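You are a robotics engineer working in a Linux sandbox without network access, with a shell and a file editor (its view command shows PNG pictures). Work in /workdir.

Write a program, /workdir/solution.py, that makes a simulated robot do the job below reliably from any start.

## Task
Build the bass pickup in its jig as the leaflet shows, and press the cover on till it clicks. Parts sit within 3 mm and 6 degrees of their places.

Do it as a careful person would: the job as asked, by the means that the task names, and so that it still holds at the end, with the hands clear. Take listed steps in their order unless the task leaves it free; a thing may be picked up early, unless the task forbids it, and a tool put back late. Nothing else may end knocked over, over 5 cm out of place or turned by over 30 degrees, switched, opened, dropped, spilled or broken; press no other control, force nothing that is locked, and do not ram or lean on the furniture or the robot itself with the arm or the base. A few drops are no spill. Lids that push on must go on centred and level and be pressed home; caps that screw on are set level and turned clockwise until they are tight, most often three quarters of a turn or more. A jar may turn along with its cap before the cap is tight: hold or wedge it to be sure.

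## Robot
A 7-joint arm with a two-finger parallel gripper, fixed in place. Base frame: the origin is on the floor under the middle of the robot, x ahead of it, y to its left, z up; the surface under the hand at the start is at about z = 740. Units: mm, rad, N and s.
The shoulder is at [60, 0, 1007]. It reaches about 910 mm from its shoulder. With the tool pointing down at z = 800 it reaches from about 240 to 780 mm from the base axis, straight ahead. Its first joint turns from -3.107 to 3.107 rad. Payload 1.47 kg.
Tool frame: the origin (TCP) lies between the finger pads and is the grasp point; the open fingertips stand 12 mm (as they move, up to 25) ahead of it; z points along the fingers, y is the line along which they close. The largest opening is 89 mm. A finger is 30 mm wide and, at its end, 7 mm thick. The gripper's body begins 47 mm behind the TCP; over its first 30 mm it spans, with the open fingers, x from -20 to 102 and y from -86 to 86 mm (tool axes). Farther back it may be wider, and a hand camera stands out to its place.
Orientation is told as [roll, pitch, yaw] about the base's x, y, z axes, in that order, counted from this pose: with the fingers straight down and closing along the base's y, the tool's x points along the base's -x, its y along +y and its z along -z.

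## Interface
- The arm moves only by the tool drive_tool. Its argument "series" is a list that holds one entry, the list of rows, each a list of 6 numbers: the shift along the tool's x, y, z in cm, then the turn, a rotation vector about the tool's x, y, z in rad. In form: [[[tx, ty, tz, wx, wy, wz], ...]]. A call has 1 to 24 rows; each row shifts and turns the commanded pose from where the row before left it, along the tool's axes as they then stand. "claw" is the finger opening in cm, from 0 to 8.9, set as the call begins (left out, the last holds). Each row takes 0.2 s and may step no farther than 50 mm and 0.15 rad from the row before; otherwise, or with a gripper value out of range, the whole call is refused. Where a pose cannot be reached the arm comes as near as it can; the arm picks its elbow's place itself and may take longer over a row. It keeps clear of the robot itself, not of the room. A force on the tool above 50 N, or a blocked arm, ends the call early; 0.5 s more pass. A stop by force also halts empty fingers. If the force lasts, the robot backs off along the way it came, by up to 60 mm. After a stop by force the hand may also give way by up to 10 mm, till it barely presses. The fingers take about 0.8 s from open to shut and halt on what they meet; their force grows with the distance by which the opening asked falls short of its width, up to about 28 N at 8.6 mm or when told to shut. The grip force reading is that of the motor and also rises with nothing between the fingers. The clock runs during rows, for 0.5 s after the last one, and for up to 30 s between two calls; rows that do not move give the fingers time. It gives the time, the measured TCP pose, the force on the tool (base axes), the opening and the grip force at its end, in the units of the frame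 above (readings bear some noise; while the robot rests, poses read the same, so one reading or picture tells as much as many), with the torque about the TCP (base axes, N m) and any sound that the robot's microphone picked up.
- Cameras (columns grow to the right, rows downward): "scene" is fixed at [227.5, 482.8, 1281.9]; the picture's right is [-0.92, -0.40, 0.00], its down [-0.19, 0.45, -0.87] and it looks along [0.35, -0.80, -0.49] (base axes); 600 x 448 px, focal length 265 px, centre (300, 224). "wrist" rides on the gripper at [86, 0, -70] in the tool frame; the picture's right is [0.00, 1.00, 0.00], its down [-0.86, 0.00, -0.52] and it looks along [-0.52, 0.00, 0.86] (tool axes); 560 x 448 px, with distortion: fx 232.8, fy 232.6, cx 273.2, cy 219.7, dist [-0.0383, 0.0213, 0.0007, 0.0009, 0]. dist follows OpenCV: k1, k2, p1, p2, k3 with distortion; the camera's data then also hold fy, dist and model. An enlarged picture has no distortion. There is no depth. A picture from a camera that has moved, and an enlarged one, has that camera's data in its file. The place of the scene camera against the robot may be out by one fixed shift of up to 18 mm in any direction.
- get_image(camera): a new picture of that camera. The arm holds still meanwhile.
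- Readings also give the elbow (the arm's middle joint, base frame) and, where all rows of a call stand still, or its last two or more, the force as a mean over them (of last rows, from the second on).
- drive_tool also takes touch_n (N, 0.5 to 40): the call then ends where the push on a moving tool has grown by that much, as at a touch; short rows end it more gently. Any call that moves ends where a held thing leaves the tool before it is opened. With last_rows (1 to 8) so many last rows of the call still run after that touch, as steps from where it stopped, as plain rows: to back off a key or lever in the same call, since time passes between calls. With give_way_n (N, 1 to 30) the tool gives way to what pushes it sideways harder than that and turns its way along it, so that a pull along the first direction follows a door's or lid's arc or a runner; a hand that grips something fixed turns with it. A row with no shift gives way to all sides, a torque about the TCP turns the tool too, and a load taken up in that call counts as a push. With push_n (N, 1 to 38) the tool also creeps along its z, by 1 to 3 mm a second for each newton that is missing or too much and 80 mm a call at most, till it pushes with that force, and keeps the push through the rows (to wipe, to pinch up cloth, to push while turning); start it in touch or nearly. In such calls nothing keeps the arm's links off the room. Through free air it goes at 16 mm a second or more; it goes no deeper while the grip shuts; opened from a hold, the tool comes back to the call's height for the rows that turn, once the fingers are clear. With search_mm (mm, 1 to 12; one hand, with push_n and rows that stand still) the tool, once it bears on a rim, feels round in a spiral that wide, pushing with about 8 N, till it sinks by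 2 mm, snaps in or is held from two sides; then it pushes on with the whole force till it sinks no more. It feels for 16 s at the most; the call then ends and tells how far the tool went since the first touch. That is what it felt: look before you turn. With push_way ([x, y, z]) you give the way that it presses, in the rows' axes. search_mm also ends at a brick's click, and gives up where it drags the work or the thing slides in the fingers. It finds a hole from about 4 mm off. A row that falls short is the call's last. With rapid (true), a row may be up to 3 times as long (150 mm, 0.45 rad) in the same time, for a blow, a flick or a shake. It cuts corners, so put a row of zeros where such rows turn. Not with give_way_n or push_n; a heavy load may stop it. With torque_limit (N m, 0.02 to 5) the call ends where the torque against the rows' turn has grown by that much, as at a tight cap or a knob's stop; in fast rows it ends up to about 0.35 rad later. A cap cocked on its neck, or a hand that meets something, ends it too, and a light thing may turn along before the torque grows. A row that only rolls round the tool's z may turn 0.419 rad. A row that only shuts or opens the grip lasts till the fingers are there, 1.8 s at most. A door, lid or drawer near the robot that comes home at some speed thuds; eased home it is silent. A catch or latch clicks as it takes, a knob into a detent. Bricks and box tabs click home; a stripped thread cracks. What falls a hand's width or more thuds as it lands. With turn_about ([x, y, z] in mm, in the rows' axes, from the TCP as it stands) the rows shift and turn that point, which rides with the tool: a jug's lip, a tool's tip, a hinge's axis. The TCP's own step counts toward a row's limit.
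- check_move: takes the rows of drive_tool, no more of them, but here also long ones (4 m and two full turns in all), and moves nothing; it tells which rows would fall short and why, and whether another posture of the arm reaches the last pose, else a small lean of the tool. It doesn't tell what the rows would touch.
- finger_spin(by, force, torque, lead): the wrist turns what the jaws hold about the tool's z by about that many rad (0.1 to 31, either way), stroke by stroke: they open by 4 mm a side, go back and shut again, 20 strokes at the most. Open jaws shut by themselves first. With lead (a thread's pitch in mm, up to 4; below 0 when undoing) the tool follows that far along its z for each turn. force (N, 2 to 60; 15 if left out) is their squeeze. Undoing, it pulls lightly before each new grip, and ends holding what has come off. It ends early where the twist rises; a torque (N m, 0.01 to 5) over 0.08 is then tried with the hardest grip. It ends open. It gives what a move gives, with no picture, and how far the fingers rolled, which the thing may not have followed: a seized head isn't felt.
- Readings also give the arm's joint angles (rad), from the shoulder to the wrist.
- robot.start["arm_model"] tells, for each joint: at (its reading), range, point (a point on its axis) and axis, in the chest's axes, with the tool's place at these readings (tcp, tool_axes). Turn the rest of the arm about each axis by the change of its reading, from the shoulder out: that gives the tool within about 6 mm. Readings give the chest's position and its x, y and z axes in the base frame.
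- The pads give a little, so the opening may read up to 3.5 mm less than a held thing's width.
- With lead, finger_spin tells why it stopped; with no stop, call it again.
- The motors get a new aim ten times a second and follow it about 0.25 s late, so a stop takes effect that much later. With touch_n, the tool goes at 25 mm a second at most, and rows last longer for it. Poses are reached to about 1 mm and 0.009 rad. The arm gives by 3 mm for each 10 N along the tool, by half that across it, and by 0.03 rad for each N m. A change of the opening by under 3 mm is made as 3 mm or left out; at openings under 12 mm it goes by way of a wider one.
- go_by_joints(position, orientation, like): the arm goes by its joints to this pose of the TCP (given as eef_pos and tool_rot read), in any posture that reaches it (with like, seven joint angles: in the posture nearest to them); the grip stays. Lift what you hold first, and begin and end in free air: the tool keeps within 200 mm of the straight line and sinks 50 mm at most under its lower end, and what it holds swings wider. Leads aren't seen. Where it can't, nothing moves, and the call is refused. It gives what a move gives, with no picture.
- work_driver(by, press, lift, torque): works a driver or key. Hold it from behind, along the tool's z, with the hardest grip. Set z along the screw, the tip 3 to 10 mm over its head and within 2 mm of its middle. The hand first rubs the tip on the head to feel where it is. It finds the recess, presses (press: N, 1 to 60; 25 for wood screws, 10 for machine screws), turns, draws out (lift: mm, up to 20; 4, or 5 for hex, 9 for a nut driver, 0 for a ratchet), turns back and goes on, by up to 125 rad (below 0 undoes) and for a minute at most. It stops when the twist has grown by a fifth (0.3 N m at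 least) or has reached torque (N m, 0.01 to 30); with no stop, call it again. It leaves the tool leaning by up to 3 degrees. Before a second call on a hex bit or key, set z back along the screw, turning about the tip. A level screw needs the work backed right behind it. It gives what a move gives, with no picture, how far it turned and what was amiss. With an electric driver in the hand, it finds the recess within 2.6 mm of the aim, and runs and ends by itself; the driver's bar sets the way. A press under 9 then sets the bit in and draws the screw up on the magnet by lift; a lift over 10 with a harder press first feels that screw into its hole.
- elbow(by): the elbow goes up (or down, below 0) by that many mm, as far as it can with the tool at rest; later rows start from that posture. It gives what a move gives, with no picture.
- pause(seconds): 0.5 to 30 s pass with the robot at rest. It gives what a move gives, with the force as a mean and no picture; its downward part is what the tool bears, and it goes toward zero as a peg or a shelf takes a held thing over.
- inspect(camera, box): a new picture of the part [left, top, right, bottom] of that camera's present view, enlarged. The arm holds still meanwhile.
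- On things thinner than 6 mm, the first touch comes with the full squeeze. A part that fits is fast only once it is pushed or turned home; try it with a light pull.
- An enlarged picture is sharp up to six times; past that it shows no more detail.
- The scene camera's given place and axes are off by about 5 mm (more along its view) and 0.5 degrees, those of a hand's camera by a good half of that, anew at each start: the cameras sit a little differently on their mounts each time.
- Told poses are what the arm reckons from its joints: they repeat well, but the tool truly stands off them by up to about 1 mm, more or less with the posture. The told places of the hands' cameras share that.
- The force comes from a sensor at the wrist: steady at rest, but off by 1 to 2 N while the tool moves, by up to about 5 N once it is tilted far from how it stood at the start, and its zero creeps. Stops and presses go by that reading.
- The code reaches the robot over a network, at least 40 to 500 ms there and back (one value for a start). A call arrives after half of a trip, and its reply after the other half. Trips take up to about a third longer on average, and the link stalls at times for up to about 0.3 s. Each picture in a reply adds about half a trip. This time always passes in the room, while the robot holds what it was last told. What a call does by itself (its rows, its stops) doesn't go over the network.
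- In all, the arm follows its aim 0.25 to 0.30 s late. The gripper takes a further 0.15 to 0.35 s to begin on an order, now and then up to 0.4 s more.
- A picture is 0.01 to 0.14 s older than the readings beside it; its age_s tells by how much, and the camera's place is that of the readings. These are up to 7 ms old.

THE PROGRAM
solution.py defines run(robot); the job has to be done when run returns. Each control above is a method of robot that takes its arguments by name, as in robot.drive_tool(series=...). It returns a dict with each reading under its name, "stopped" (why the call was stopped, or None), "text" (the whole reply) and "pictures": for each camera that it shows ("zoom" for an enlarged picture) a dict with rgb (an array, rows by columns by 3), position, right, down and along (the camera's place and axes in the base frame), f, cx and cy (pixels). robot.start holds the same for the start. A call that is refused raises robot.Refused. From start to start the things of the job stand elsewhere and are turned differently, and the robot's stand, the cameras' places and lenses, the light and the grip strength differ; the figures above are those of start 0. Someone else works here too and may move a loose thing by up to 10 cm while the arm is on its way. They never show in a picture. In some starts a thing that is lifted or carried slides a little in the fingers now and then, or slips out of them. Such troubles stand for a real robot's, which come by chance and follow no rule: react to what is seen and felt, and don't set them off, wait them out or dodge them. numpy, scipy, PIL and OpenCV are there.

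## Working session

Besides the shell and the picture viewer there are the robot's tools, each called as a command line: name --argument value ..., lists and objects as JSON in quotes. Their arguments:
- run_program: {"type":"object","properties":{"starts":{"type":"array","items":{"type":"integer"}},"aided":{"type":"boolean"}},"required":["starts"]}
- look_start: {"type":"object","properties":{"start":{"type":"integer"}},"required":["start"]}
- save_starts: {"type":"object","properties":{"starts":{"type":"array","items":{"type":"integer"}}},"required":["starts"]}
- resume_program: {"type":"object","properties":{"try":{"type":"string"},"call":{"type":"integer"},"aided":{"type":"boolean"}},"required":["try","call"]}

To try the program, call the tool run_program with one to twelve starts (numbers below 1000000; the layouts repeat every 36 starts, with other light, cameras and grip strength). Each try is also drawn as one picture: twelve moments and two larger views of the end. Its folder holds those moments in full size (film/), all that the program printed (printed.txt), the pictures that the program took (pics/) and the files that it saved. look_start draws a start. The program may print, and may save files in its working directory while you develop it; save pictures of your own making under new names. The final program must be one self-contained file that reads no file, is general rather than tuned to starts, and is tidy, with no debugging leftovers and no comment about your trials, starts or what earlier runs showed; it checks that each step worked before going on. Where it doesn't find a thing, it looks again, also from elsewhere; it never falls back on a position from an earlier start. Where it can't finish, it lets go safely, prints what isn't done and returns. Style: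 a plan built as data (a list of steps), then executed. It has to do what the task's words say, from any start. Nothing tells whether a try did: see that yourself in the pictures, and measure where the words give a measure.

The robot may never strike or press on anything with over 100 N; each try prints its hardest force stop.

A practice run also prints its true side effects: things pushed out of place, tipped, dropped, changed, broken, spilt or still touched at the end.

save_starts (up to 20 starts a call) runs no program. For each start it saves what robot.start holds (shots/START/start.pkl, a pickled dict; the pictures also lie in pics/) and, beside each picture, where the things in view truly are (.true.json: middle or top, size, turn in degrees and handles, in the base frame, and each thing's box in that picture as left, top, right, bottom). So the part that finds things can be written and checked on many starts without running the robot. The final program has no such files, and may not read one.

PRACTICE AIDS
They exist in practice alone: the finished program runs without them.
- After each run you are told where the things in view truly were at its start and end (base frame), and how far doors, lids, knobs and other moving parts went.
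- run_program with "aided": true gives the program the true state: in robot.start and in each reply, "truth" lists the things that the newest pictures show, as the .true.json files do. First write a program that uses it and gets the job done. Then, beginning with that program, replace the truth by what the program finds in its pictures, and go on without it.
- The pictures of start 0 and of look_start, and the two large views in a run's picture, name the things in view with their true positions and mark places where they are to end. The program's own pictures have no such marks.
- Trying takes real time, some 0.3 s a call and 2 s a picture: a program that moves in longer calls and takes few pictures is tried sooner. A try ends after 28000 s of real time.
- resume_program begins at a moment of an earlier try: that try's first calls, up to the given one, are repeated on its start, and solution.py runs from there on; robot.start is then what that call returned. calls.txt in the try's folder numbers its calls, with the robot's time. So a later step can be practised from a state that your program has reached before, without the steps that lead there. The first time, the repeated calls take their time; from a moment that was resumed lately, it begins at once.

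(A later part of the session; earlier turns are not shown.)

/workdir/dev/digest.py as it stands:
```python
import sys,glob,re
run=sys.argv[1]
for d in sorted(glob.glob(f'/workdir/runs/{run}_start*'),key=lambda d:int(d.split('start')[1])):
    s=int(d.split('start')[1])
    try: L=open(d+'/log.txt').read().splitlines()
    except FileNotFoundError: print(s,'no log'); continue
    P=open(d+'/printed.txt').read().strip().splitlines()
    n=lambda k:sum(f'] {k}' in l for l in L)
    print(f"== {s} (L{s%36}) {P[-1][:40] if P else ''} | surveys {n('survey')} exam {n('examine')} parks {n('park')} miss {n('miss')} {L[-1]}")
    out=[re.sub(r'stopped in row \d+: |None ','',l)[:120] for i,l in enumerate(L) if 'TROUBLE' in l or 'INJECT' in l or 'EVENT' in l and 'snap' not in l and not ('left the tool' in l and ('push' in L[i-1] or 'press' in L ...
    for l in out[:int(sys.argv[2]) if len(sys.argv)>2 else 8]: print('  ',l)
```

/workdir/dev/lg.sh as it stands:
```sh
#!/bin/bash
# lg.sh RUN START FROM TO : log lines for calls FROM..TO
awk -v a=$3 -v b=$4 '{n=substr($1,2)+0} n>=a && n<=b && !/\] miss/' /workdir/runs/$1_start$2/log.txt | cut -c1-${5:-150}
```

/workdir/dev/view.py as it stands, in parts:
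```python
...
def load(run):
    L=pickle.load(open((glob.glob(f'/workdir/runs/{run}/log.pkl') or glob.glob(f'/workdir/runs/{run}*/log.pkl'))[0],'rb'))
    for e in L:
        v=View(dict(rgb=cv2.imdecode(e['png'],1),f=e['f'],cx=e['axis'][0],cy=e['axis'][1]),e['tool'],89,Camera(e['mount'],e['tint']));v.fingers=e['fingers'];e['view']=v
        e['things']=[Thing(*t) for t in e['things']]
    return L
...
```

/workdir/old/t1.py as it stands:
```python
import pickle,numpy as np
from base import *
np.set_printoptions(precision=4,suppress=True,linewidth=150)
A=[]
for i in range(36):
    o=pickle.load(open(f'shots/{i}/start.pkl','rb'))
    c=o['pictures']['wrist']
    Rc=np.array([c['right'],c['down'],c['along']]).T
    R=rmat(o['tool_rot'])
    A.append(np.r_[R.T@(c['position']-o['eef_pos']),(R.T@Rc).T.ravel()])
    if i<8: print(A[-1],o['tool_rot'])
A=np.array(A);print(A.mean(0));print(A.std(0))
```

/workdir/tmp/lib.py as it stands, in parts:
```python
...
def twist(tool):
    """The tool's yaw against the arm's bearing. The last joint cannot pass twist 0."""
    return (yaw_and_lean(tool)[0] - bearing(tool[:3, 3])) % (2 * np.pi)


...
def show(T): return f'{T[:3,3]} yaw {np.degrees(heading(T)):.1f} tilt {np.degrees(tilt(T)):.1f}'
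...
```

run_program --starts '[110,114,145,147,149,151,160,172]'

```text
start 110: the program ran to its end; ended at 1607 s after 619 calls; force stops 0; side effects: none; picture: runs/027_start110/film.png
truly, at the start (base frame, mm): pickup base plate middle [452.0, -185.0, 751.0], turned 113.0 degrees; ceramic bar magnet middle [399.0, -274.0, 744.0], turned -167.0 degrees; wound bass coil middle [767.0, -259.0, 746.0], turned -98.0 degrees; wound bass coil middle [694.0, -97.0, 746.0], turned -29.0 degrees; steel pole piece middle [704.0, 104.0, 751.0], turned -97.0 degrees; steel pole piece middle [582.0, 132.0, 751.0], turned -102.0 degrees; steel pole piece middle [635.0, 129.0, 751.0], turned -105.0 degrees; steel pole piece middle [673.0, -231.0, 751.0], turned -13.0 degrees; steel pole piece middle [383.0, 63.0, 751.0], turned 124.0 degrees; bass pickup cover middle [422.0, -46.0, 751.0], turned -83.0 degrees; plate rest middle [532.0, -310.0, 745.0], turned -90.0 degrees
truly, at the end (base frame, mm): pickup base plate middle [597.0, -150.0, 767.0], turned -90.0 degrees; wound bass coil middle [585.0, -149.0, 772.0], turned -90.0 degrees; wound bass coil middle [608.0, -150.0, 772.0], turned -90.0 degrees; steel pole piece middle [585.0, -159.0, 771.0], turned -17.0 degrees; steel pole piece middle [737.0, -56.0, 751.0], turned 6.0 degrees; steel pole piece middle [608.0, -179.0, 771.0], turned -105.0 degrees; steel pole piece middle [532.0, -46.0, 745.0], turned -89.0 degrees; steel pole piece middle [635.0, 129.0, 751.0], turned -105.0 degrees; steel pole piece middle [608.0, -141.0, 771.0], turned 14.0 degrees; steel pole piece middle [383.0, 63.0, 751.0], turned 124.0 degrees; bass pickup cover middle [597.0, -150.0, 771.0], turned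 -90.0 degrees; plate rest middle [532.0, -310.0, 745.0], turned -90.0 degrees; pole piece stand middle [557.0, 35.0, 748.0], turned -90.0 degrees; pickup leaflet middle [934.0, -192.0, 873.0], turned -90.0 degrees
The pickup is built.

start 114: the program ran to its end; ended at 2203 s after 775 calls; force stops 0; side effects: none; picture: runs/027_start114/film.png
truly, at the start (base frame, mm): pickup base plate middle [368.0, -178.0, 751.0], turned 12.0 degrees; ceramic bar magnet middle [419.0, 52.0, 744.0], turned -106.0 degrees; wound bass coil middle [603.0, -291.0, 746.0], turned 68.0 degrees; wound bass coil middle [675.0, -281.0, 746.0], turned -87.0 degrees; steel pole piece middle [469.0, -107.0, 751.0], turned 40.0 degrees; steel pole piece middle [715.0, -37.0, 751.0], turned -81.0 degrees; steel pole piece middle [630.0, -112.0, 751.0], turned -29.0 degrees; steel pole piece middle [691.0, 169.0, 751.0], turned -179.0 degrees; steel pole piece middle [374.0, -44.0, 751.0], turned 141.0 degrees; steel pole piece middle [578.0, -171.0, 751.0], turned 65.0 degrees; steel pole piece middle [314.0, 55.0, 751.0], turned 13.0 degrees; steel pole piece middle [696.0, -88.0, 751.0], turned 119.0 degrees; bass pickup cover middle [666.0, 68.0, 751.0], turned 167.0 degrees; plate rest middle [482.0, -210.0, 745.0], turned -90.0 degrees; pole piece stand middle [507.0, 135.0, 748.0], turned -90.0 degrees
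truly, at the end (base frame, mm): pickup base plate middle [547.0, -50.0, 767.0], turned 90.0 degrees; wound bass coil middle [535.0, -50.0, 772.0], turned 90.0 degrees; steel pole piece middle [691.0, 169.0, 751.0], turned -179.0 degrees; steel pole piece middle [483.0, -47.0, 745.0], turned -94.0 degrees; bass pickup cover middle [575.0, -46.0, 778.0], turned 98.0 degrees; pole piece stand middle [507.0, 135.0, 748.0], turned -90.0 degrees; plate rest middle [482.0, -210.0, 745.0], turned -90.0 degrees; pickup leaflet middle [858.0, -106.0, 873.0], turned -97.0 degrees
Not done: cover over the coils; press the cover till it clicks

start 145: the program ran to its end; ended at 949 s after 482 calls; force stops 0; side effects: none; picture: runs/027_start145/film.png
truly, at the start (base frame, mm): pickup base plate middle [400.0, -56.0, 751.0], turned -141.0 degrees; ceramic bar magnet middle [431.0, 62.0, 744.0], turned -149.0 degrees; wound bass coil middle [618.0, -132.0, 746.0], turned -170.0 degrees; wound bass coil middle [646.0, -219.0, 746.0], turned -116.0 degrees; steel pole piece middle [630.0, 197.0, 751.0], turned -72.0 degrees; steel pole piece middle [340.0, 150.0, 751.0], turned -165.0 degrees; steel pole piece middle [675.0, -40.0, 751.0], turned 155.0 degrees; steel pole piece middle [713.0, -81.0, 751.0], turned 92.0 degrees; steel pole piece middle [430.0, 196.0, 751.0], turned 68.0 degrees; steel pole piece middle [368.0, 68.0, 751.0], turned -136.0 degrees; bass pickup cover middle [660.0, 135.0, 751.0], turned -167.0 degrees; plate rest middle [482.0, -160.0, 745.0], turned -90.0 degrees; pole piece stand middle [507.0, 185.0, 748.0], turned -90.0 degrees
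truly, at the end (base frame, mm): pickup base plate middle [547.0, 0.0, 767.0], turned -90.0 degrees; wound bass coil middle [559.0, -1.0, 772.0], turned 90.0 degrees; wound bass coil middle [536.0, 0.0, 772.0], turned -90.0 degrees; steel pole piece middle [379.0, 231.0, 751.0], turned -135.0 degrees; steel pole piece middle [560.0, -29.0, 771.0], turned 168.0 degrees; steel pole piece middle [713.0, -81.0, 751.0], turned 92.0 degrees; steel pole piece middle [536.0, -10.0, 771.0], turned 41.0 degrees; steel pole piece middle [560.0, 9.0, 771.0], turned -151.0 degrees; steel pole piece middle [682.0, 24.0, 751.0], turned -44.0 degrees; bass pickup cover middle [547.0, 0.0, 771.0], turned 89.0 degrees; plate rest middle [482.0, -160.0, 745.0], turned -90.0 degrees; pole piece stand middle [507.0, 185.0, 748.0], turned -90.0 degrees; pickup leaflet middle [877.0, 17.0, 873.0], turned -90.0 degrees
The pickup is built.

start 147: the program ran to its end; ended at 1594 s after 690 calls; force stops 0; side effects: none; picture: runs/027_start147/film.png
truly, at the start (base frame, mm): pickup base plate middle [344.0, -238.0, 751.0], turned 176.0 degrees; ceramic bar magnet middle [647.0, -92.0, 744.0], turned -173.0 degrees; wound bass coil middle [628.0, -154.0, 746.0], turned -158.0 degrees; wound bass coil middle [699.0, -276.0, 746.0], turned -43.0 degrees; steel pole piece middle [441.0, 12.0, 751.0], turned 142.0 degrees; steel pole piece middle [643.0, 138.0, 751.0], turned -9.0 degrees; steel pole piece middle [632.0, 69.0, 751.0], turned -90.0 degrees; steel pole piece middle [449.0, 155.0, 751.0], turned -92.0 degrees; steel pole piece middle [401.0, 55.0, 751.0], turned -93.0 degrees; steel pole piece middle [665.0, 204.0, 751.0], turned 13.0 degrees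; steel pole piece middle [580.0, 59.0, 751.0], turned -1.0 degrees; steel pole piece middle [648.0, 166.0, 751.0], turned -125.0 degrees; bass pickup cover middle [677.0, 4.0, 751.0], turned -1.0 degrees; plate rest middle [482.0, -210.0, 745.0], turned -90.0 degrees; pole piece stand middle [507.0, 135.0, 748.0], turned -90.0 degrees; pickup leaflet middle [863.0, -50.0, 873.0], turned -87.0 degrees
truly, at the end (base frame, mm): pickup base plate middle [547.0, -50.0, 767.0], turned -90.0 degrees; wound bass coil middle [559.0, -49.0, 772.0], turned -90.0 degrees; wound bass coil middle [535.0, -50.0, 772.0], turned -90.0 degrees; steel pole piece middle [643.0, 138.0, 751.0], turned -9.0 degrees; steel pole piece middle [449.0, 155.0, 751.0], turned -92.0 degrees; steel pole piece middle [665.0, 204.0, 751.0], turned 13.0 degrees; steel pole piece middle [648.0, 166.0, 751.0], turned -125.0 degrees; bass pickup cover middle [562.0, -49.0, 781.0], turned -86.0 degrees; pole piece stand middle [507.0, 135.0, 748.0], turned -90.0 degrees; brass tuner nut middle [638.0, 480.0, 763.0], turned -90.0 degrees; tuner washer middle [596.0, 480.0, 761.0], turned -90.0 degrees; pickup leaflet middle [863.0, -50.0, 873.0], turned -87.0 degrees; brass tuner nut middle [638.0, 520.0, 763.0], turned -90.0 degrees; tuner washer middle [596.0, 520.0, 761.0], turned -90.0 degrees; brass tuner nut middle [638.0, 560.0, 763.0], turned -90.0 degrees; tuner washer middle [596.0, 560.0, 761.0], turned -90.0 degrees
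Not done: cover over the coils; press the cover till it clicks

start 149: the program ran to its end; ended at 905 s after 386 calls; force stops 0; side effects: none; picture: runs/027_start149/film.png
truly, at the start (base frame, mm): pickup base plate middle [702.0, -235.0, 751.0], turned -22.0 degrees; ceramic bar magnet middle [699.0, 70.0, 744.0], turned 69.0 degrees; wound bass coil middle [700.0, -126.0, 746.0], turned 116.0 degrees; wound bass coil middle [455.0, 42.0, 746.0], turned 172.0 degrees; steel pole piece middle [477.0, 286.0, 751.0], turned -39.0 degrees; steel pole piece middle [576.0, -176.0, 751.0], turned 30.0 degrees; steel pole piece middle [742.0, -55.0, 751.0], turned -108.0 degrees; steel pole piece middle [386.0, -7.0, 751.0], turned 61.0 degrees; steel pole piece middle [650.0, 132.0, 751.0], turned 160.0 degrees; steel pole piece middle [522.0, 64.0, 751.0], turned -106.0 degrees; steel pole piece middle [490.0, 91.0, 751.0], turned 98.0 degrees; steel pole piece middle [635.0, -111.0, 751.0], turned 169.0 degrees; bass pickup cover middle [396.0, 158.0, 751.0], turned -171.0 degrees; pole piece stand middle [557.0, 185.0, 748.0], turned -90.0 degrees; tuner washer middle [646.0, 530.0, 761.0], turned -90.0 degrees; brass tuner nut middle [688.0, 530.0, 763.0], turned -90.0 degrees
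truly, at the end (base frame, mm): pickup base plate middle [597.0, 0.0, 767.0], turned 90.0 degrees; wound bass coil middle [609.0, 0.0, 772.0], turned 90.0 degrees; wound bass coil middle [586.0, 1.0, 772.0], turned 90.0 degrees; steel pole piece middle [477.0, 286.0, 751.0], turned -39.0 degrees; steel pole piece middle [609.0, 10.0, 771.0], turned -122.0 degrees; steel pole piece middle [386.0, -7.0, 751.0], turned 61.0 degrees; steel pole piece middle [586.0, -8.0, 771.0], turned 131.0 degrees; steel pole piece middle [522.0, 64.0, 751.0], turned -106.0 degrees; steel pole piece middle [609.0, -28.0, 771.0], turned 94.0 degrees; steel pole piece middle [635.0, -111.0, 751.0], turned 169.0 degrees; bass pickup cover middle [597.0, 0.0, 771.0], turned 89.0 degrees; plate rest middle [532.0, -160.0, 745.0], turned -90.0 degrees; pole piece stand middle [557.0, 185.0, 748.0], turned -90.0 degrees; pickup leaflet middle [917.0, 29.0, 873.0], turned -87.0 degrees
The pickup is built.

start 151: the program ran to its end; ended at 1326 s after 588 calls; force stops 0; side effects: none; picture: runs/027_start151/film.png
truly, at the start (base frame, mm): pickup base plate middle [459.0, -134.0, 751.0], turned 119.0 degrees; ceramic bar magnet middle [461.0, -354.0, 744.0], turned 47.0 degrees; wound bass coil middle [553.0, -410.0, 746.0], turned -37.0 degrees; wound bass coil middle [673.0, -346.0, 746.0], turned 36.0 degrees; steel pole piece middle [489.0, -42.0, 751.0], turned 24.0 degrees; steel pole piece middle [666.0, -27.0, 751.0], turned 140.0 degrees; steel pole piece middle [679.0, -277.0, 751.0], turned -18.0 degrees; steel pole piece middle [478.0, -246.0, 751.0], turned 14.0 degrees; steel pole piece middle [652.0, -244.0, 751.0], turned 149.0 degrees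; steel pole piece middle [625.0, 41.0, 751.0], turned -174.0 degrees; steel pole piece middle [489.0, 45.0, 751.0], turned -165.0 degrees; steel pole piece middle [782.0, -290.0, 751.0], turned 179.0 degrees; bass pickup cover middle [713.0, -177.0, 751.0], turned 168.0 degrees; pole piece stand middle [557.0, 35.0, 748.0], turned -90.0 degrees; tuner washer middle [646.0, 380.0, 761.0], turned -90.0 degrees; tuner washer middle [646.0, 420.0, 761.0], turned -90.0 degrees
truly, at the end (base frame, mm): pickup base plate middle [598.0, -150.0, 767.0], turned -90.0 degrees; wound bass coil middle [609.0, -151.0, 772.0], turned -90.0 degrees; wound bass coil middle [586.0, -150.0, 772.0], turned 90.0 degrees; steel pole piece middle [587.0, -159.0, 771.0], turned 42.0 degrees; steel pole piece middle [666.0, -27.0, 751.0], turned 140.0 degrees; steel pole piece middle [679.0, -277.0, 751.0], turned -18.0 degrees; steel pole piece middle [609.0, -141.0, 771.0], turned 45.0 degrees; steel pole piece middle [657.0, -193.0, 751.0], turned -13.0 degrees; steel pole piece middle [625.0, 41.0, 751.0], turned -174.0 degrees; steel pole piece middle [609.0, -179.0, 771.0], turned -162.0 degrees; steel pole piece middle [782.0, -290.0, 751.0], turned 179.0 degrees; bass pickup cover middle [598.0, -150.0, 771.0], turned 89.0 degrees; plate rest middle [532.0, -310.0, 745.0], turned -90.0 degrees; pole piece stand middle [557.0, 35.0, 748.0], turned -90.0 degrees; pickup leaflet middle [921.0, -182.0, 873.0], turned -89.0 degrees
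The pickup is built.

start 160: the program ran to its end; ended at 1528 s after 635 calls; force stops 0; side effects: none; picture: runs/027_start160/film.png
truly, at the start (base frame, mm): pickup base plate middle [628.0, -301.0, 751.0], turned 83.0 degrees; ceramic bar magnet middle [527.0, -151.0, 744.0], turned -86.0 degrees; wound bass coil middle [795.0, -146.0, 746.0], turned 96.0 degrees; wound bass coil middle [763.0, -292.0, 746.0], turned 169.0 degrees; steel pole piece middle [534.0, 133.0, 751.0], turned -17.0 degrees; steel pole piece middle [508.0, -80.0, 751.0], turned -94.0 degrees; steel pole piece middle [503.0, 240.0, 751.0], turned 67.0 degrees; steel pole piece middle [646.0, -178.0, 751.0], turned 56.0 degrees; steel pole piece middle [732.0, 72.0, 751.0], turned 149.0 degrees; steel pole piece middle [570.0, 26.0, 751.0], turned 87.0 degrees; steel pole piece middle [703.0, -160.0, 751.0], turned 125.0 degrees; bass pickup cover middle [473.0, 27.0, 751.0], turned 163.0 degrees; plate rest middle [582.0, -210.0, 745.0], turned -90.0 degrees; pole piece stand middle [607.0, 135.0, 748.0], turned -90.0 degrees
truly, at the end (base frame, mm): pickup base plate middle [647.0, -49.0, 767.0], turned 90.0 degrees; wound bass coil middle [635.0, -50.0, 772.0], turned 90.0 degrees; wound bass coil middle [659.0, -49.0, 772.0], turned 90.0 degrees; steel pole piece middle [516.0, -5.0, 745.0], turned 123.0 degrees; steel pole piece middle [659.0, -40.0, 771.0], turned -86.0 degrees; steel pole piece middle [659.0, -78.0, 771.0], turned 44.0 degrees; steel pole piece middle [646.0, -178.0, 751.0], turned 56.0 degrees; steel pole piece middle [732.0, 72.0, 751.0], turned 149.0 degrees; steel pole piece middle [635.0, -59.0, 771.0], turned 72.0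 degrees; steel pole piece middle [703.0, -160.0, 751.0], turned 125.0 degrees; steel pole piece middle [750.0, 107.0, 751.0], turned 5.0 degrees; bass pickup cover middle [647.0, -49.0, 771.0], turned 90.0 degrees; plate rest middle [582.0, -210.0, 745.0], turned -90.0 degrees; pole piece stand middle [607.0, 135.0, 748.0], turned -90.0 degrees; pickup leaflet middle [983.0, -63.0, 873.0], turned -91.0 degrees
The pickup is built.

start 172: the program ran to its end; ended at 1466 s after 605 calls; force stops 0; side effects: none; picture: runs/027_start172/film.png
truly, at the start (base frame, mm): pickup base plate middle [550.0, -342.0, 751.0], turned -154.0 degrees; ceramic bar magnet middle [627.0, 80.0, 744.0], turned -105.0 degrees; wound bass coil middle [360.0, -83.0, 746.0], turned -155.0 degrees; wound bass coil middle [703.0, -159.0, 746.0], turned -86.0 degrees; steel pole piece middle [403.0, 66.0, 751.0], turned -28.0 degrees; steel pole piece middle [429.0, -60.0, 751.0], turned -143.0 degrees; steel pole piece middle [364.0, 1.0, 751.0], turned -11.0 degrees; steel pole piece middle [439.0, 196.0, 751.0], turned 150.0 degrees; steel pole piece middle [423.0, 135.0, 751.0], turned 110.0 degrees; steel pole piece middle [662.0, 179.0, 751.0], turned -10.0 degrees; steel pole piece middle [651.0, 19.0, 751.0], turned 161.0 degrees; steel pole piece middle [669.0, -33.0, 751.0], turned -109.0 degrees; bass pickup cover middle [583.0, 273.0, 751.0], turned -150.0 degrees; plate rest middle [482.0, -210.0, 745.0], turned -90.0 degrees; pole piece stand middle [507.0, 135.0, 748.0], turned -90.0 degrees
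truly, at the end (base frame, mm): pickup base plate middle [547.0, -50.0, 767.0], turned -90.0 degrees; wound bass coil middle [536.0, -49.0, 772.0], turned -90.0 degrees; wound bass coil middle [559.0, -50.0, 772.0], turned -89.0 degrees; steel pole piece middle [464.0, -38.0, 745.0], turned -90.0 degrees; steel pole piece middle [559.0, -40.0, 771.0], turned -132.0 degrees; steel pole piece middle [468.0, -58.0, 745.0], turned -20.0 degrees; steel pole piece middle [537.0, -59.0, 771.0], turned 134.0 degrees; steel pole piece middle [560.0, -78.0, 771.0], turned 73.0 degrees; steel pole piece middle [666.0, 20.0, 745.0], turned 98.0 degrees; steel pole piece middle [669.0, -33.0, 751.0], turned -109.0 degrees; bass pickup cover middle [547.0, -50.0, 771.0], turned 90.0 degrees; plate rest middle [482.0, -210.0, 745.0], turned -90.0 degrees; pole piece stand middle [507.0, 135.0, 748.0], turned -90.0 degrees; pickup leaflet middle [855.0, 15.0, 873.0], turned -85.0 degrees
The pickup is built.
```

```bash
cd /workdir; python3 dev/digest.py 027 30 | cut -c1-170 | awk '/^== /{p=($2=="114"||$2=="147"); print; next} p' | tail -70
```

```text
== 110 (L2) The pickup is built. | surveys 6 exam 23 parks 0 miss 0 [619 p205] cpu 516
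== 114 (L6) Not done: cover over the coils; press th | surveys 9 exam 28 parks 0 miss 1 [775 p285] cpu 1056
   [59 p21] INJECT plate [482.4 -94.3 803.3] jig [546.6 -49.3 748. ]
   [62 p21] TROUBLE plate into the jig the plate is not in the fingers
   [154 p63] INJECT plate [507.2 -87.9 809. ] jig [546.6 -49.3 748. ]
   [157 p63] TROUBLE plate into the jig the plate is not in the fingers
   [253 p90] INJECT coil [566.9 -97.8 822.7] jig [546.6 -49.3 748. ]
   [256 p90] TROUBLE far coil onto its pins the coil is not in the fingers
   [331 p114] INJECT coil [ 629.6 -182.8  825.9] jig [546.6 -49.3 748. ]
   [334 p114] TROUBLE near coil onto its pins the coil is not in the fingers
   [415 p142] INJECT pole [482.9 -63.9 830.4] jig [546.6 -49.3 748. ]
   [418 p142] TROUBLE pole 1 into the far coil the pole is not in the fingers
   [492 p174] INJECT pole [497.3 -46.7 829.3] jig [546.6 -49.3 748. ]
   [495 p174] TROUBLE pole 1 into the far coil the pole is not in the fingers
   [613 p211] INJECT cover [559.9 -35.8 829.4] jig [546.6 -49.3 748. ]
   [616 p211] TROUBLE cover over the coils the cover is not in the fingers
   [694 p247] TROUBLE cover over the coils no cover is to be seen
   [774 p285] TROUBLE cover over the coils no cover is to be seen
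== 145 (L1) The pickup is built. | surveys 6 exam 0 parks 1 miss 1 [482 p136] cpu 180
== 147 (L3) Not done: cover over the coils; press th | surveys 8 exam 14 parks 3 miss 0 [690 p223] cpu 660
   [87 p27] INJECT magnet [614.7 -78.1 820.4] jig [546.9 -49.7 748. ]
   [90 p27] TROUBLE magnet into the plate's recess the magnet is not in the fingers
   [169 p53] INJECT magnet [513.1 -59.2 819.5] jig [546.9 -49.7 748. ]
   [172 p53] TROUBLE magnet into the plate's recess the magnet is not in the fingers
   [240 p77] EVENT the held thing left the tool [481.8, -48.7, 771.9]
   [240 p77] TROUBLE magnet into the plate's recess the magnet is not in the fingers
   [377 p109] INJECT pole [539.7 -62.9 830.1] jig [546.9 -49.7 748. ]
   [380 p109] TROUBLE pole 1 into the far coil the pole is not in the fingers
   [450 p133] INJECT pole [470.3 -88.8 831.1] jig [546.9 -49.7 748. ]
   [453 p133] TROUBLE pole 1 into the far coil the pole is not in the fingers
   [562 p166] INJECT cover [564.8 -36.9 829.6] jig [546.9 -49.7 748. ]
   [565 p166] TROUBLE cover over the coils the cover is not in the fingers
   [632 p196] TROUBLE cover over the coils no cover is to be seen
   [689 p223] TROUBLE cover over the coils there is no room to take the cover
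== 149 (L5) The pickup is built. | surveys 4 exam 4 parks 0 miss 0 [386 p114] cpu 312
== 151 (L7) The pickup is built. | surveys 7 exam 10 parks 1 miss 4 [588 p185] cpu 426
== 160 (L16) The pickup is built. | surveys 7 exam 13 parks 3 miss 0 [635 p200] cpu 406
== 172 (L28) The pickup is built. | surveys 6 exam 18 parks 2 miss 1 [605 p193] cpu 447
```

```bash
cd /workdir && for s in 114 147; do echo "== $s"; n=$(grep "INJECT cover" runs/027_start$s/log.txt | tail -1 | sed 's/^\[\([0-9]*\).*/\1/'); dev/lg.sh 027 $s $n 9999 230; done
```

```text
== 114
[613 p211] INJECT cover [559.9 -35.8 829.4] jig [546.6 -49.3 748. ]
[616 p211] TROUBLE cover over the coils the cover is not in the fingers
[619 p212] placed cover 0.25 [-1.3 -0.1 -0.1] [1.8 0.2 1.6]
[646 p224] unwind [-0.243, 0.438, 1.208, 1.679, -0.421, 1.323, -0.531]
[648 p224] unwound [0.67, 0.197, 0.093, 1.702, -0.019, 1.243, -0.812]
[663 p232] examine cover 1 [490.2 -25.5 780.6] yaw -93.6 tilt 72.6 0.23
[672 p236] examine cover 2 [532.   63.4 774.6] yaw -96.1 tilt 19.3 0.2
[680 p240] examine pole 1 [ 350.1 -118.2  744.7] yaw 171.7 tilt 90.0 0.73
[686 p243] examine pole 1 [493.4 -47.5 744.7] yaw 86.7 tilt 90.0 0.89
[694 p247] examine pole 1 [490.2 -67.1 744.7] yaw 94.7 tilt 90.0 0.81
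[694 p247] survey jig(547,-49,0) stand(505,136,0) rest(482,-209,0) pole(691,169,0) pole(577,-171,0) pole(352,-107,90) pole(482,-47,90) pole(479,-68,90)
[694 p247] TROUBLE cover over the coils no cover is to be seen
[696 p248] placed cover 0.2 [-0.7  0.2 -1.1] [0.8 0.4 1.7]
[723 p260] unwind [-0.717, 0.297, 1.504, 1.888, -0.316, 1.246, -0.686]
[725 p260] unwound [0.578, 0.038, 0.073, 1.902, -0.007, 1.194, -0.913]
[750 p273] examine pole 1 [467.4 -68.5 744.7] yaw 94.1 tilt 90.0 0.81
[756 p276] examine pole 1 [493.3 -47.5 744.7] yaw 85.9 tilt 90.0 0.88
[762 p279] examine pole 2 [517.9  -3.9 763.8] yaw 178.4 tilt 90.0 0.33
[768 p282] examine pole 2 [ 492.1 -250.2  754.8] yaw 179.9 tilt 90.0 0.26
[774 p285] examine pole 1 [470.3 111.1 761.8] yaw -66.6 tilt 90.0 0.19
[774 p285] survey jig(547,-49,0) stand(506,134,0) rest(482,-210,0) pole(578,-171,0) pole(690,170,0) pole(479,-68,90) pole(482,-47,90)
[774 p285] TROUBLE cover over the coils no cover is to be seen
[775 p285] cpu 1056
== 147
[562 p166] INJECT cover [564.8 -36.9 829.6] jig [546.9 -49.7 748. ]
[565 p166] TROUBLE cover over the coils the cover is not in the fingers
[568 p167] placed cover 0.15 [-0.9 -0.2 -0.4] [1.1 0.5 1. ]
[595 p179] unwind [-0.398, 0.3, 1.237, 1.796, -0.297, 1.258, -0.658]
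[597 p179] unwound [0.611, 0.12, 0.098, 1.803, -0.012, 1.22, -0.853]
[619 p190] examine pole 1 [564.3 -20.4 760.8] yaw -154.6 tilt 90.0 0.2
[626 p193] examine pole 1 [489.8 -71.4 744.8] yaw -12.7 tilt 90.0 0.68
[632 p196] examine pole 1 [648.4 165.7 740. ] yaw 23.9 tilt 0.0 0.7
[632 p196] survey jig(547,-50,0) stand(507,135,0) rest(482,-210,0) pole(643,138,0) pole(665,204,0) pole(449,156,0) pole(495,-61,90) pole(648,166,0)
[632 p196] TROUBLE cover over the coils no cover is to be seen
[635 p197] placed cover 0.22 [-1.5 -0.4  0.1] [1.7 0.6 0.9]
[675 p216] examine cover 1 [556.8 -49.4 771.2] yaw -86.5 tilt 28.7 0.9
[683 p220] examine pole 2 [489.9 -71.5 744.8] yaw -26.6 tilt 90.0 0.65
[689 p223] examine pole 1 [664.4 204.3 740.1] yaw -30.2 tilt 0.0 0.76
[689 p223] survey jig(547,-50,0) stand(507,135,0) rest(482,-210,0) pole(448,155,0) pole(644,138,0) pole(649,166,0) cover(562,-49,29) pole(495,-61,90) pole(664,204,0)
[689 p223] TROUBLE cover over the coils there is no room to take the cover
[690 p223] cpu 660
```

View /workdir/runs/027_start114/film.png

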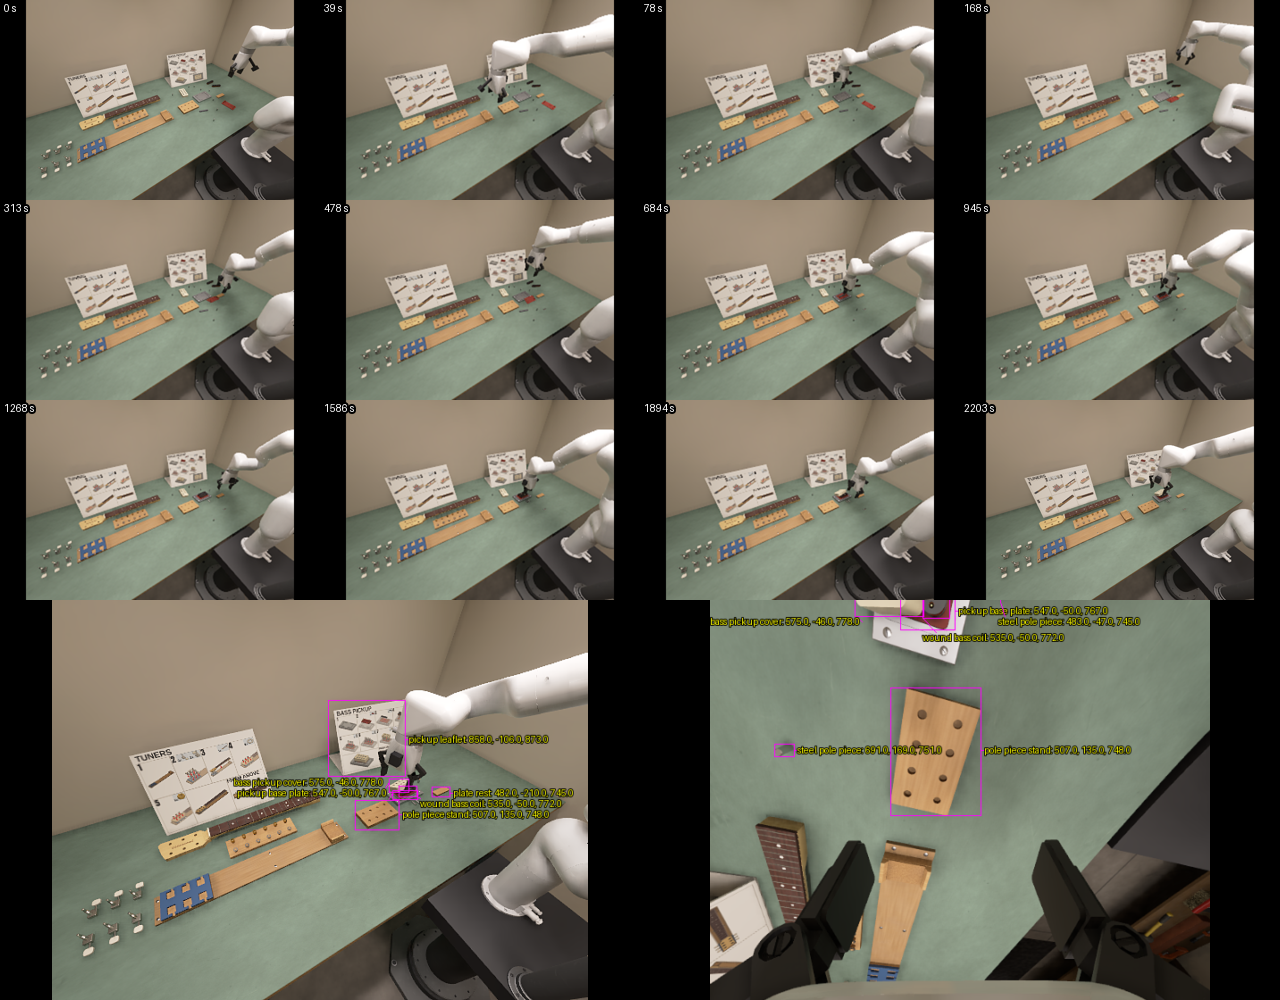

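View /workdir/runs/027_start147/film.png

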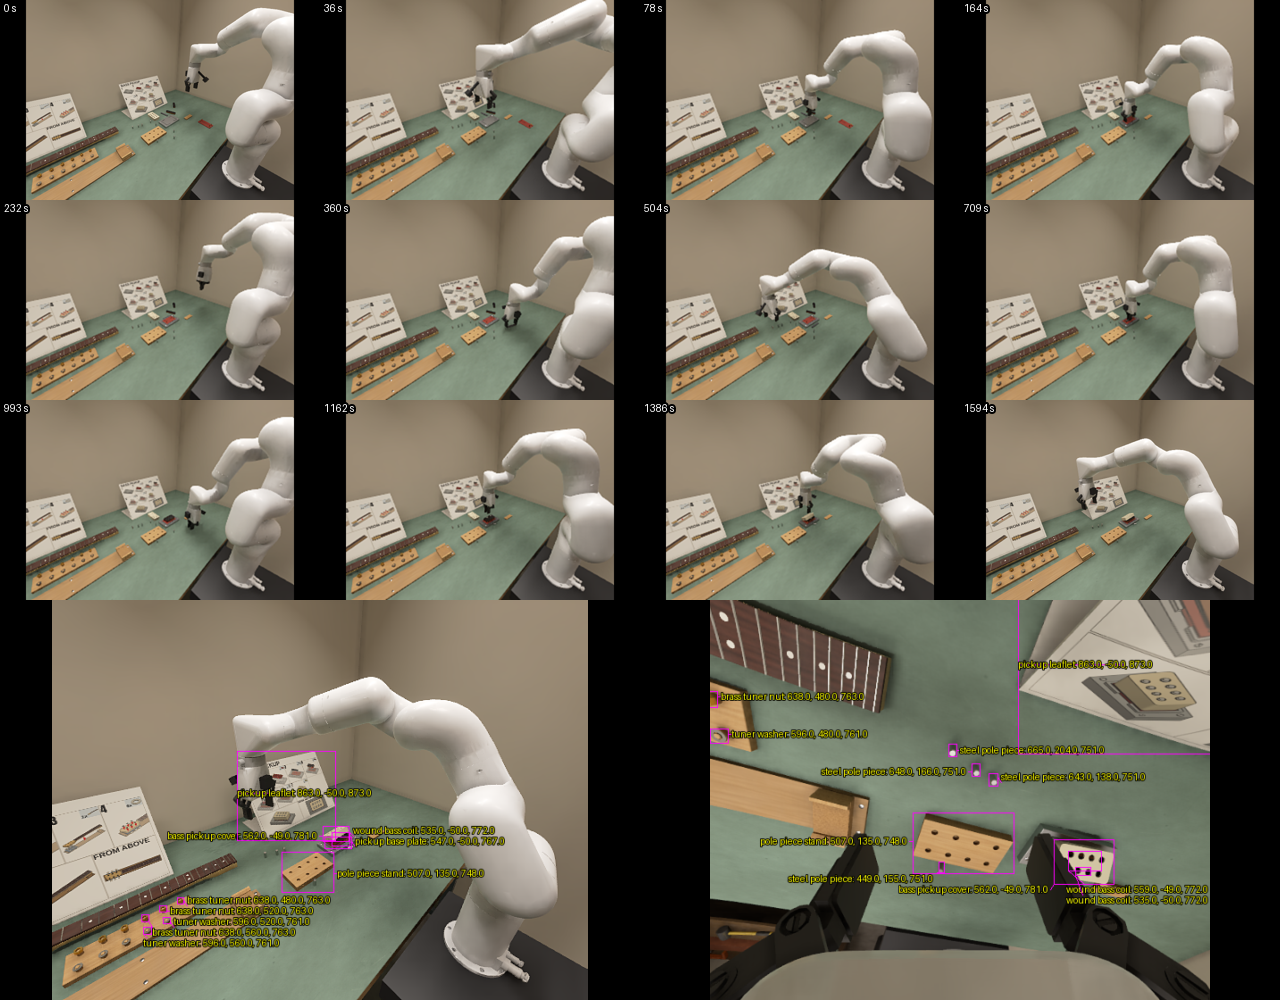

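```bash
cd /workdir && cat dev/hooks.py dev/tools.py dev/pick.py tmp/t1.py dev/mkresume.py
```

```text
# ================================================================ dev hooks
import pickle, time as _time, traceback, cProfile, pstats
np.set_printoptions(precision=1, suppress=True, linewidth=200)
LOG, TEXT, SPY = [], [], []
def show(T): return f"{T[:3,3]} yaw {np.degrees(heading(T)):.1f} tilt {np.degrees(tilt(T)):.1f}"
def note(tag, view, things=(), share=None, known=()):
    if tag == 'guess': return
    LOG.append(dict(tag=tag, png=cv2.imencode('.png', view.rgb)[1], f=view.focus, axis=view.axis, tool=view.tool, mount=view.camera.mount,
                    tint=view.camera.bench_tint, fingers=view.fingers, things=[(t.kind, t.pose.copy()) for t in things], share=share,
                    known=[(t.kind, t.pose.copy(), t.placed) for t in known]))
def say(*a):
    TEXT.append(f"[{SPY[0].calls} p{len(LOG) - 1}] " + " ".join(str(x) for x in a).replace("\n", " "))
    open('log.txt', 'a').write(TEXT[-1] + "\n")
class Spy:
    def __init__(self, robot):
        self.robot, self.start, self.Refused, self.calls = robot, robot.start, robot.Refused, 0
    def __getattr__(self, name):
        def call(**kw):
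            self.calls += 1
            try: o = getattr(self.robot, name)(**kw)
            except self.Refused as e:
                self.calls -= 1; say('EVENT refused', name, str(e)[:150]); raise
            if 'joint angles' in o: open('joints.txt', 'a').write(f"{self.calls} {name} {o['eef_pos']} {o['tool_rot']} {o['joint angles']} {o['opening']} {o['wrist_force']}\n")
            if o.get('heard') or (o.get('stopped') and 'touch_n' not in kw and 'search_mm' not in kw) or 'left the tool' in str(o.get('stopped')): say('EVENT', o.get('heard'), str(o.get('stopped')).split(';')[0][:90], o['eef_pos'])
            return o
        return call
_run, _Worker, WORKER = run, Worker, []
def Worker(robot):
    WORKER.append(_Worker(robot)); return WORKER[0]
def run(robot):
    SPY.append(Spy(robot)); t0 = _time.process_time(); prof = cProfile.Profile() if abs(robot.start['eef_pos'][0] - PROFILE) < 1 else None
    try: prof.runcall(_run, SPY[0]) if prof else _run(SPY[0])
    finally:
        w = WORKER[0]; say('cpu', round(_time.process_time() - t0))
        if prof: pstats.Stats(prof, stream=open('prof.txt', 'w')).sort_stats('cumulative').print_stats('solution', 45)
        pickle.dump(LOG, open('log.pkl', 'wb'))
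        pickle.dump(dict(mount=w.hand.camera.mount, tint=w.hand.camera.bench_tint, jig=w.bench.jig and w.bench.jig.pose, truth=[]), open('more.pkl', 'wb'))
PROFILE = -1
import sys,glob,pickle
sys.path.insert(0,'/workdir')
import numpy as np, cv2
np.set_printoptions(precision=2,suppress=True,linewidth=170)
_src="".join(open(f).read() for f in sorted(glob.glob("/workdir/src/*.py")))+"\nNOTES=[]\ndef say(*a): print(*a)\ndef show(T): return f'{T[:3,3]} yaw {np.degrees(heading(T)):.1f} tilt {np.degrees(tilt(T)):.1f}'\ndef note(tag,view,things=(),share=None,known=()): NOTES.append((tag,view,[Thing(t.kind,t.pose.copy()) for t in things],share))\n"
import os
if not os.path.exists('/workdir/tmp/lib.py') or open('/workdir/tmp/lib.py').read()!=_src: open('/workdir/tmp/lib.py','w').write(_src)
sys.path.insert(0,'/workdir/tmp')
from lib import *
def overlay(view,things,k=1.5,boxes=()):
    im=cv2.resize(view.rgb,None,fx=k,fy=k,interpolation=cv2.INTER_CUBIC)[:,:,::-1].copy()
    for t in things:
        P,u,n,sh=(a[0] for a in view.outline(t.shape,t.pose[None]))
        sh&=~view.hidden(P,[*view.fingers,*boxes])
        for p in u[sh]: cv2.circle(im,tuple(int(x) for x in((p+.5)*k-.5)*8),7,(255,255,0),-1,cv2.LINE_AA,3)
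    return im
def sheet(ims,cols=3,out='/workdir/tmp/a.png'):
    h=max(i.shape[0] for i in ims);w=max(i.shape[1] for i in ims);M=np.zeros((h*((len(ims)+cols-1)//cols),w*cols,3),np.uint8)
    for k,i in enumerate(ims): M[k//cols*h:k//cols*h+i.shape[0],k%cols*w:k%cols*w+i.shape[1]]=i
    cv2.imwrite(out,M)
def label(im,s): cv2.putText(im,s,(4,16),0,.5,(0,255,255),1,cv2.LINE_AA);return im
def show(T): return f"{T[:3,3]} yaw {np.degrees(heading(T)):.1f} tilt {np.degrees(tilt(T)):.1f}"
import sys; sys.path.insert(0,'/workdir')
from dev.tools import *
from dev.view import load
# pick.py RUN k cols start:idx,idx start:idx ... ; a trailing p = plain
run,k,cols=sys.argv[1],float(sys.argv[2]),int(sys.argv[3]); ims=[]
for a in sys.argv[4:]:
    s,idx=a.split(':'); L=load(f'{run}_start{s}')
    for i in idx.split(','):
        e=L[int(i.rstrip('p'))]; ims.append(label(overlay(e['view'],[] if i.endswith('p') else e['things'],k),f"{s}:{i} {e['tag']} {'' if e['share'] is None else round(e['share'],2)}"))
sheet(ims,cols)
import sys,time; sys.path.insert(0,'/workdir')
from dev.tools import *
from dev.view import load
ims=[]
def known(L,i): return [Thing(*k) for k in next(e for e in L[i::-1] if e['known'])['known']]
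def ex(name,i,kind,area):
    L=load(name); v=L[i]['view']; boxes=boxes_of(known(L,i)); t=time.time()
    fits=sweep(kind,on_top(area,boxes),v,boxes); a=fits[0][1]
    print(name,i,round(a,2),[round(float(s),2) for _,s in fits[:4]],show(fits[0][0]),fits[0][0][2,2].round(2),f'{time.time()-t:.1f}s')
    ims.append(label(overlay(v,[Thing(kind,fits[0][0])],0.9),f'{name} {i} {fits[0][1]:.2f}'))
def lk(name,i):
    L=load(name); v=L[i]['view']; boxes=boxes_of(known(L,i)); t=time.time(); th=L[i]['things'][0]
    p,s=locate(th,v,boxes); print(name,i,round(L[i]['share'],2),round(s,2),show(p),f'{time.time()-t:.1f}s')
    ims.append(label(overlay(v,[Thing(th.kind,p)],0.9),f'{name} {i} {s:.2f}'))
ex('020_start58',195,'cover',np.array(grid(647+span(41,3),-49+span(74,3))))
ex('020_start58',223,'cover',np.array(grid(647+span(41,3),-49+span(74,3))))
ex('020_start43',188,'cover',around(np.array([721,-164]),30,3))
ex('019_start39',73,'plate',around(np.array([446,-51]),30,3))
lk('020_start56',199); lk('020_start49',102)
sheet(ims,3)
# mkresume.py NAME FIRSTSTEP [short]: hook to go on from a moment of that try, with the steps before FIRSTSTEP done
import sys,pickle,re,numpy as np
name,first=sys.argv[1],int(sys.argv[2]); short=len(sys.argv)>3
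m=pickle.load(open(f'/workdir/runs/{name}/more.pkl','rb')); rise=float(re.search(r'\] rise (\S+)',open(f'/workdir/runs/{name}/log.txt').read())[1])
last=int(sys.argv[3]) if short else 99
open('/workdir/tmp/resume.py','w').write(f'''
_steps=[s for i,s in enumerate(PLAN) if i<{first} and i not in (5,7,8,10,11)]; PLAN[:]=PLAN[{first}:{last}]; TRIES=3
def Worker(robot):
    robot.start=robot.get_image(camera="wrist") | {{k:v for k,v in robot.pause(seconds=0.5).items() if k!="pictures"}}
    w=_Worker(robot); WORKER.append(w); w.hand.rise={rise}; w.hand.camera.mount=np.array({m['mount'].tolist()}); w.hand.camera.bench_tint=np.array({m['tint'].tolist()})
    w.bench.jig=Thing("jig",np.array({m['jig'].tolist()})); w.bench.upset=True
    w.bench.things=[Thing(s.kind,s.goal(w.bench),True) for s in _steps]+[w.bench.jig]
    STOCK["pole"]=sum(s.kind=="pole" for s in _steps); w.hand.grip(89); w.hand.lift(60)
    return w
''')
```

```bash
cd /workdir && cat dev/view.py; python3 - <<'EOF'
import sys; sys.path.insert(0,'/workdir')
from dev.tools import *
from dev.view import load
for n,a in(('027_start114',212),('027_start147',167)):
    L=load(n)
    for i,e in enumerate(L):
        if i>=a and e['tag']!='overview' and e['things'] and e['things'][0].kind=='cover': print(n,i,e['tag'],round(e['share'],2),show(e['things'][0].pose), round(twist(e['view'].tool),2))
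EOF
```

```text
import sys; sys.path.insert(0,'/workdir')
from dev.tools import *
def load(run):
    L=pickle.load(open((glob.glob(f'/workdir/runs/{run}/log.pkl') or glob.glob(f'/workdir/runs/{run}*/log.pkl'))[0],'rb'))
    for e in L:
        v=View(dict(rgb=cv2.imdecode(e['png'],1),f=e['f'],cx=e['axis'][0],cy=e['axis'][1]),e['tool'],89,Camera(e['mount'],e['tint']));v.fingers=e['fingers'];e['view']=v
        e['things']=[Thing(*t) for t in e['things']]
    return L
if __name__=='__main__':
    L=load(sys.argv[1])
    if len(sys.argv)==2:
        print(' | '.join(f"{i} {e['tag']} {e['things'][0].kind if e['things'] else ''} {'' if e['share'] is None else round(e['share'],2)}" for i,e in enumerate(L)))
    else:
        idx=[]
        for a in sys.argv[2].split(','):
            idx+=list(range(int(a.split('-')[0]),min(len(L),int(a.split('-')[-1])+1)))
        k=float(sys.argv[3]) if len(sys.argv)>3 else 1.0; plain=len(sys.argv)>4
        sheet([label(overlay(L[i]['view'],[] if plain else L[i]['things'],k),f"{i} {L[i]['tag']} {'' if L[i]['share'] is None else round(L[i]['share'],2)}") for i in idx],min(len(idx),max(1,int(3.2/k))))
027_start114 212 placed 0.25 [546.82 -51.   759.95] yaw 90.0 tilt 1.7 1.67
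027_start114 229 examine 0.24 [564.74 -36.81 783.66] yaw 90.9 tilt 4.9 4.71
027_start114 230 examine 0.51 [489.21 -26.29 779.54] yaw -93.4 tilt 71.4 4.71
027_start114 231 second look 0.23 [490.17 -25.5  780.6 ] yaw -93.6 tilt 72.6 1.57
027_start114 232 second look 0.23 [490.17 -25.5  780.6 ] yaw -93.6 tilt 72.6 3.14
027_start114 233 examine 0.28 [ 482.09 -168.59  776.25] yaw 90.0 tilt 90.0 4.71
027_start114 234 examine 0.45 [523.33  53.9  778.2 ] yaw -86.2 tilt 25.4 4.71
027_start114 235 second look 0.2 [531.97  63.41 774.57] yaw -96.1 tilt 19.3 1.57
027_start114 236 second look 0.2 [531.97  63.41 774.57] yaw -96.1 tilt 19.3 3.14
027_start114 248 placed 0.2 [546.66 -50.02 758.92] yaw 89.8 tilt 0.8 1.67
027_start114 265 examine 0.34 [567.01 -44.94 780.22] yaw -85.7 tilt 55.7 3.14
027_start114 266 examine 0.25 [523.41 -50.57 808.95] yaw -81.9 tilt 90.0 3.14
027_start114 267 examine 0.22 [ 477.47 -200.38  776.25] yaw -90.1 tilt 90.0 3.14
027_start114 268 examine 0.37 [528.43 153.32 761.42] yaw 90.7 tilt 4.1 3.14
027_start147 167 placed 0.15 [547.08 -50.47 759.61] yaw 90.2 tilt 0.6 1.67
027_start147 184 examine 0.24 [563.87 -58.83 776.97] yaw -86.7 tilt 2.3 1.57
027_start147 185 examine 0.34 [540.68 -57.13 783.03] yaw -89.3 tilt 4.9 1.57
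027_start147 186 examine 0.29 [ 482.06 -224.31  777.25] yaw -89.9 tilt 88.3 1.57
027_start147 187 examine 0.28 [519.42 129.74 768.06] yaw -90.5 tilt 3.9 1.58
027_start147 197 placed 0.22 [547.08 -51.31 760.11] yaw 90.1 tilt 0.9 1.67
027_start147 214 examine 0.87 [556.77 -49.02 771.56] yaw -86.4 tilt 28.7 4.71
027_start147 215 second look 0.9 [556.81 -49.39 771.24] yaw -86.5 tilt 28.7 1.57
027_start147 216 second look 0.9 [556.81 -49.39 771.24] yaw -86.5 tilt 28.7 3.14
```

```bash
cd /workdir && python3 dev/pick.py 027 0.9 3 114:212p,229,265,266p 147:167p,184,185p,214,215
```

```text
(no output)
```

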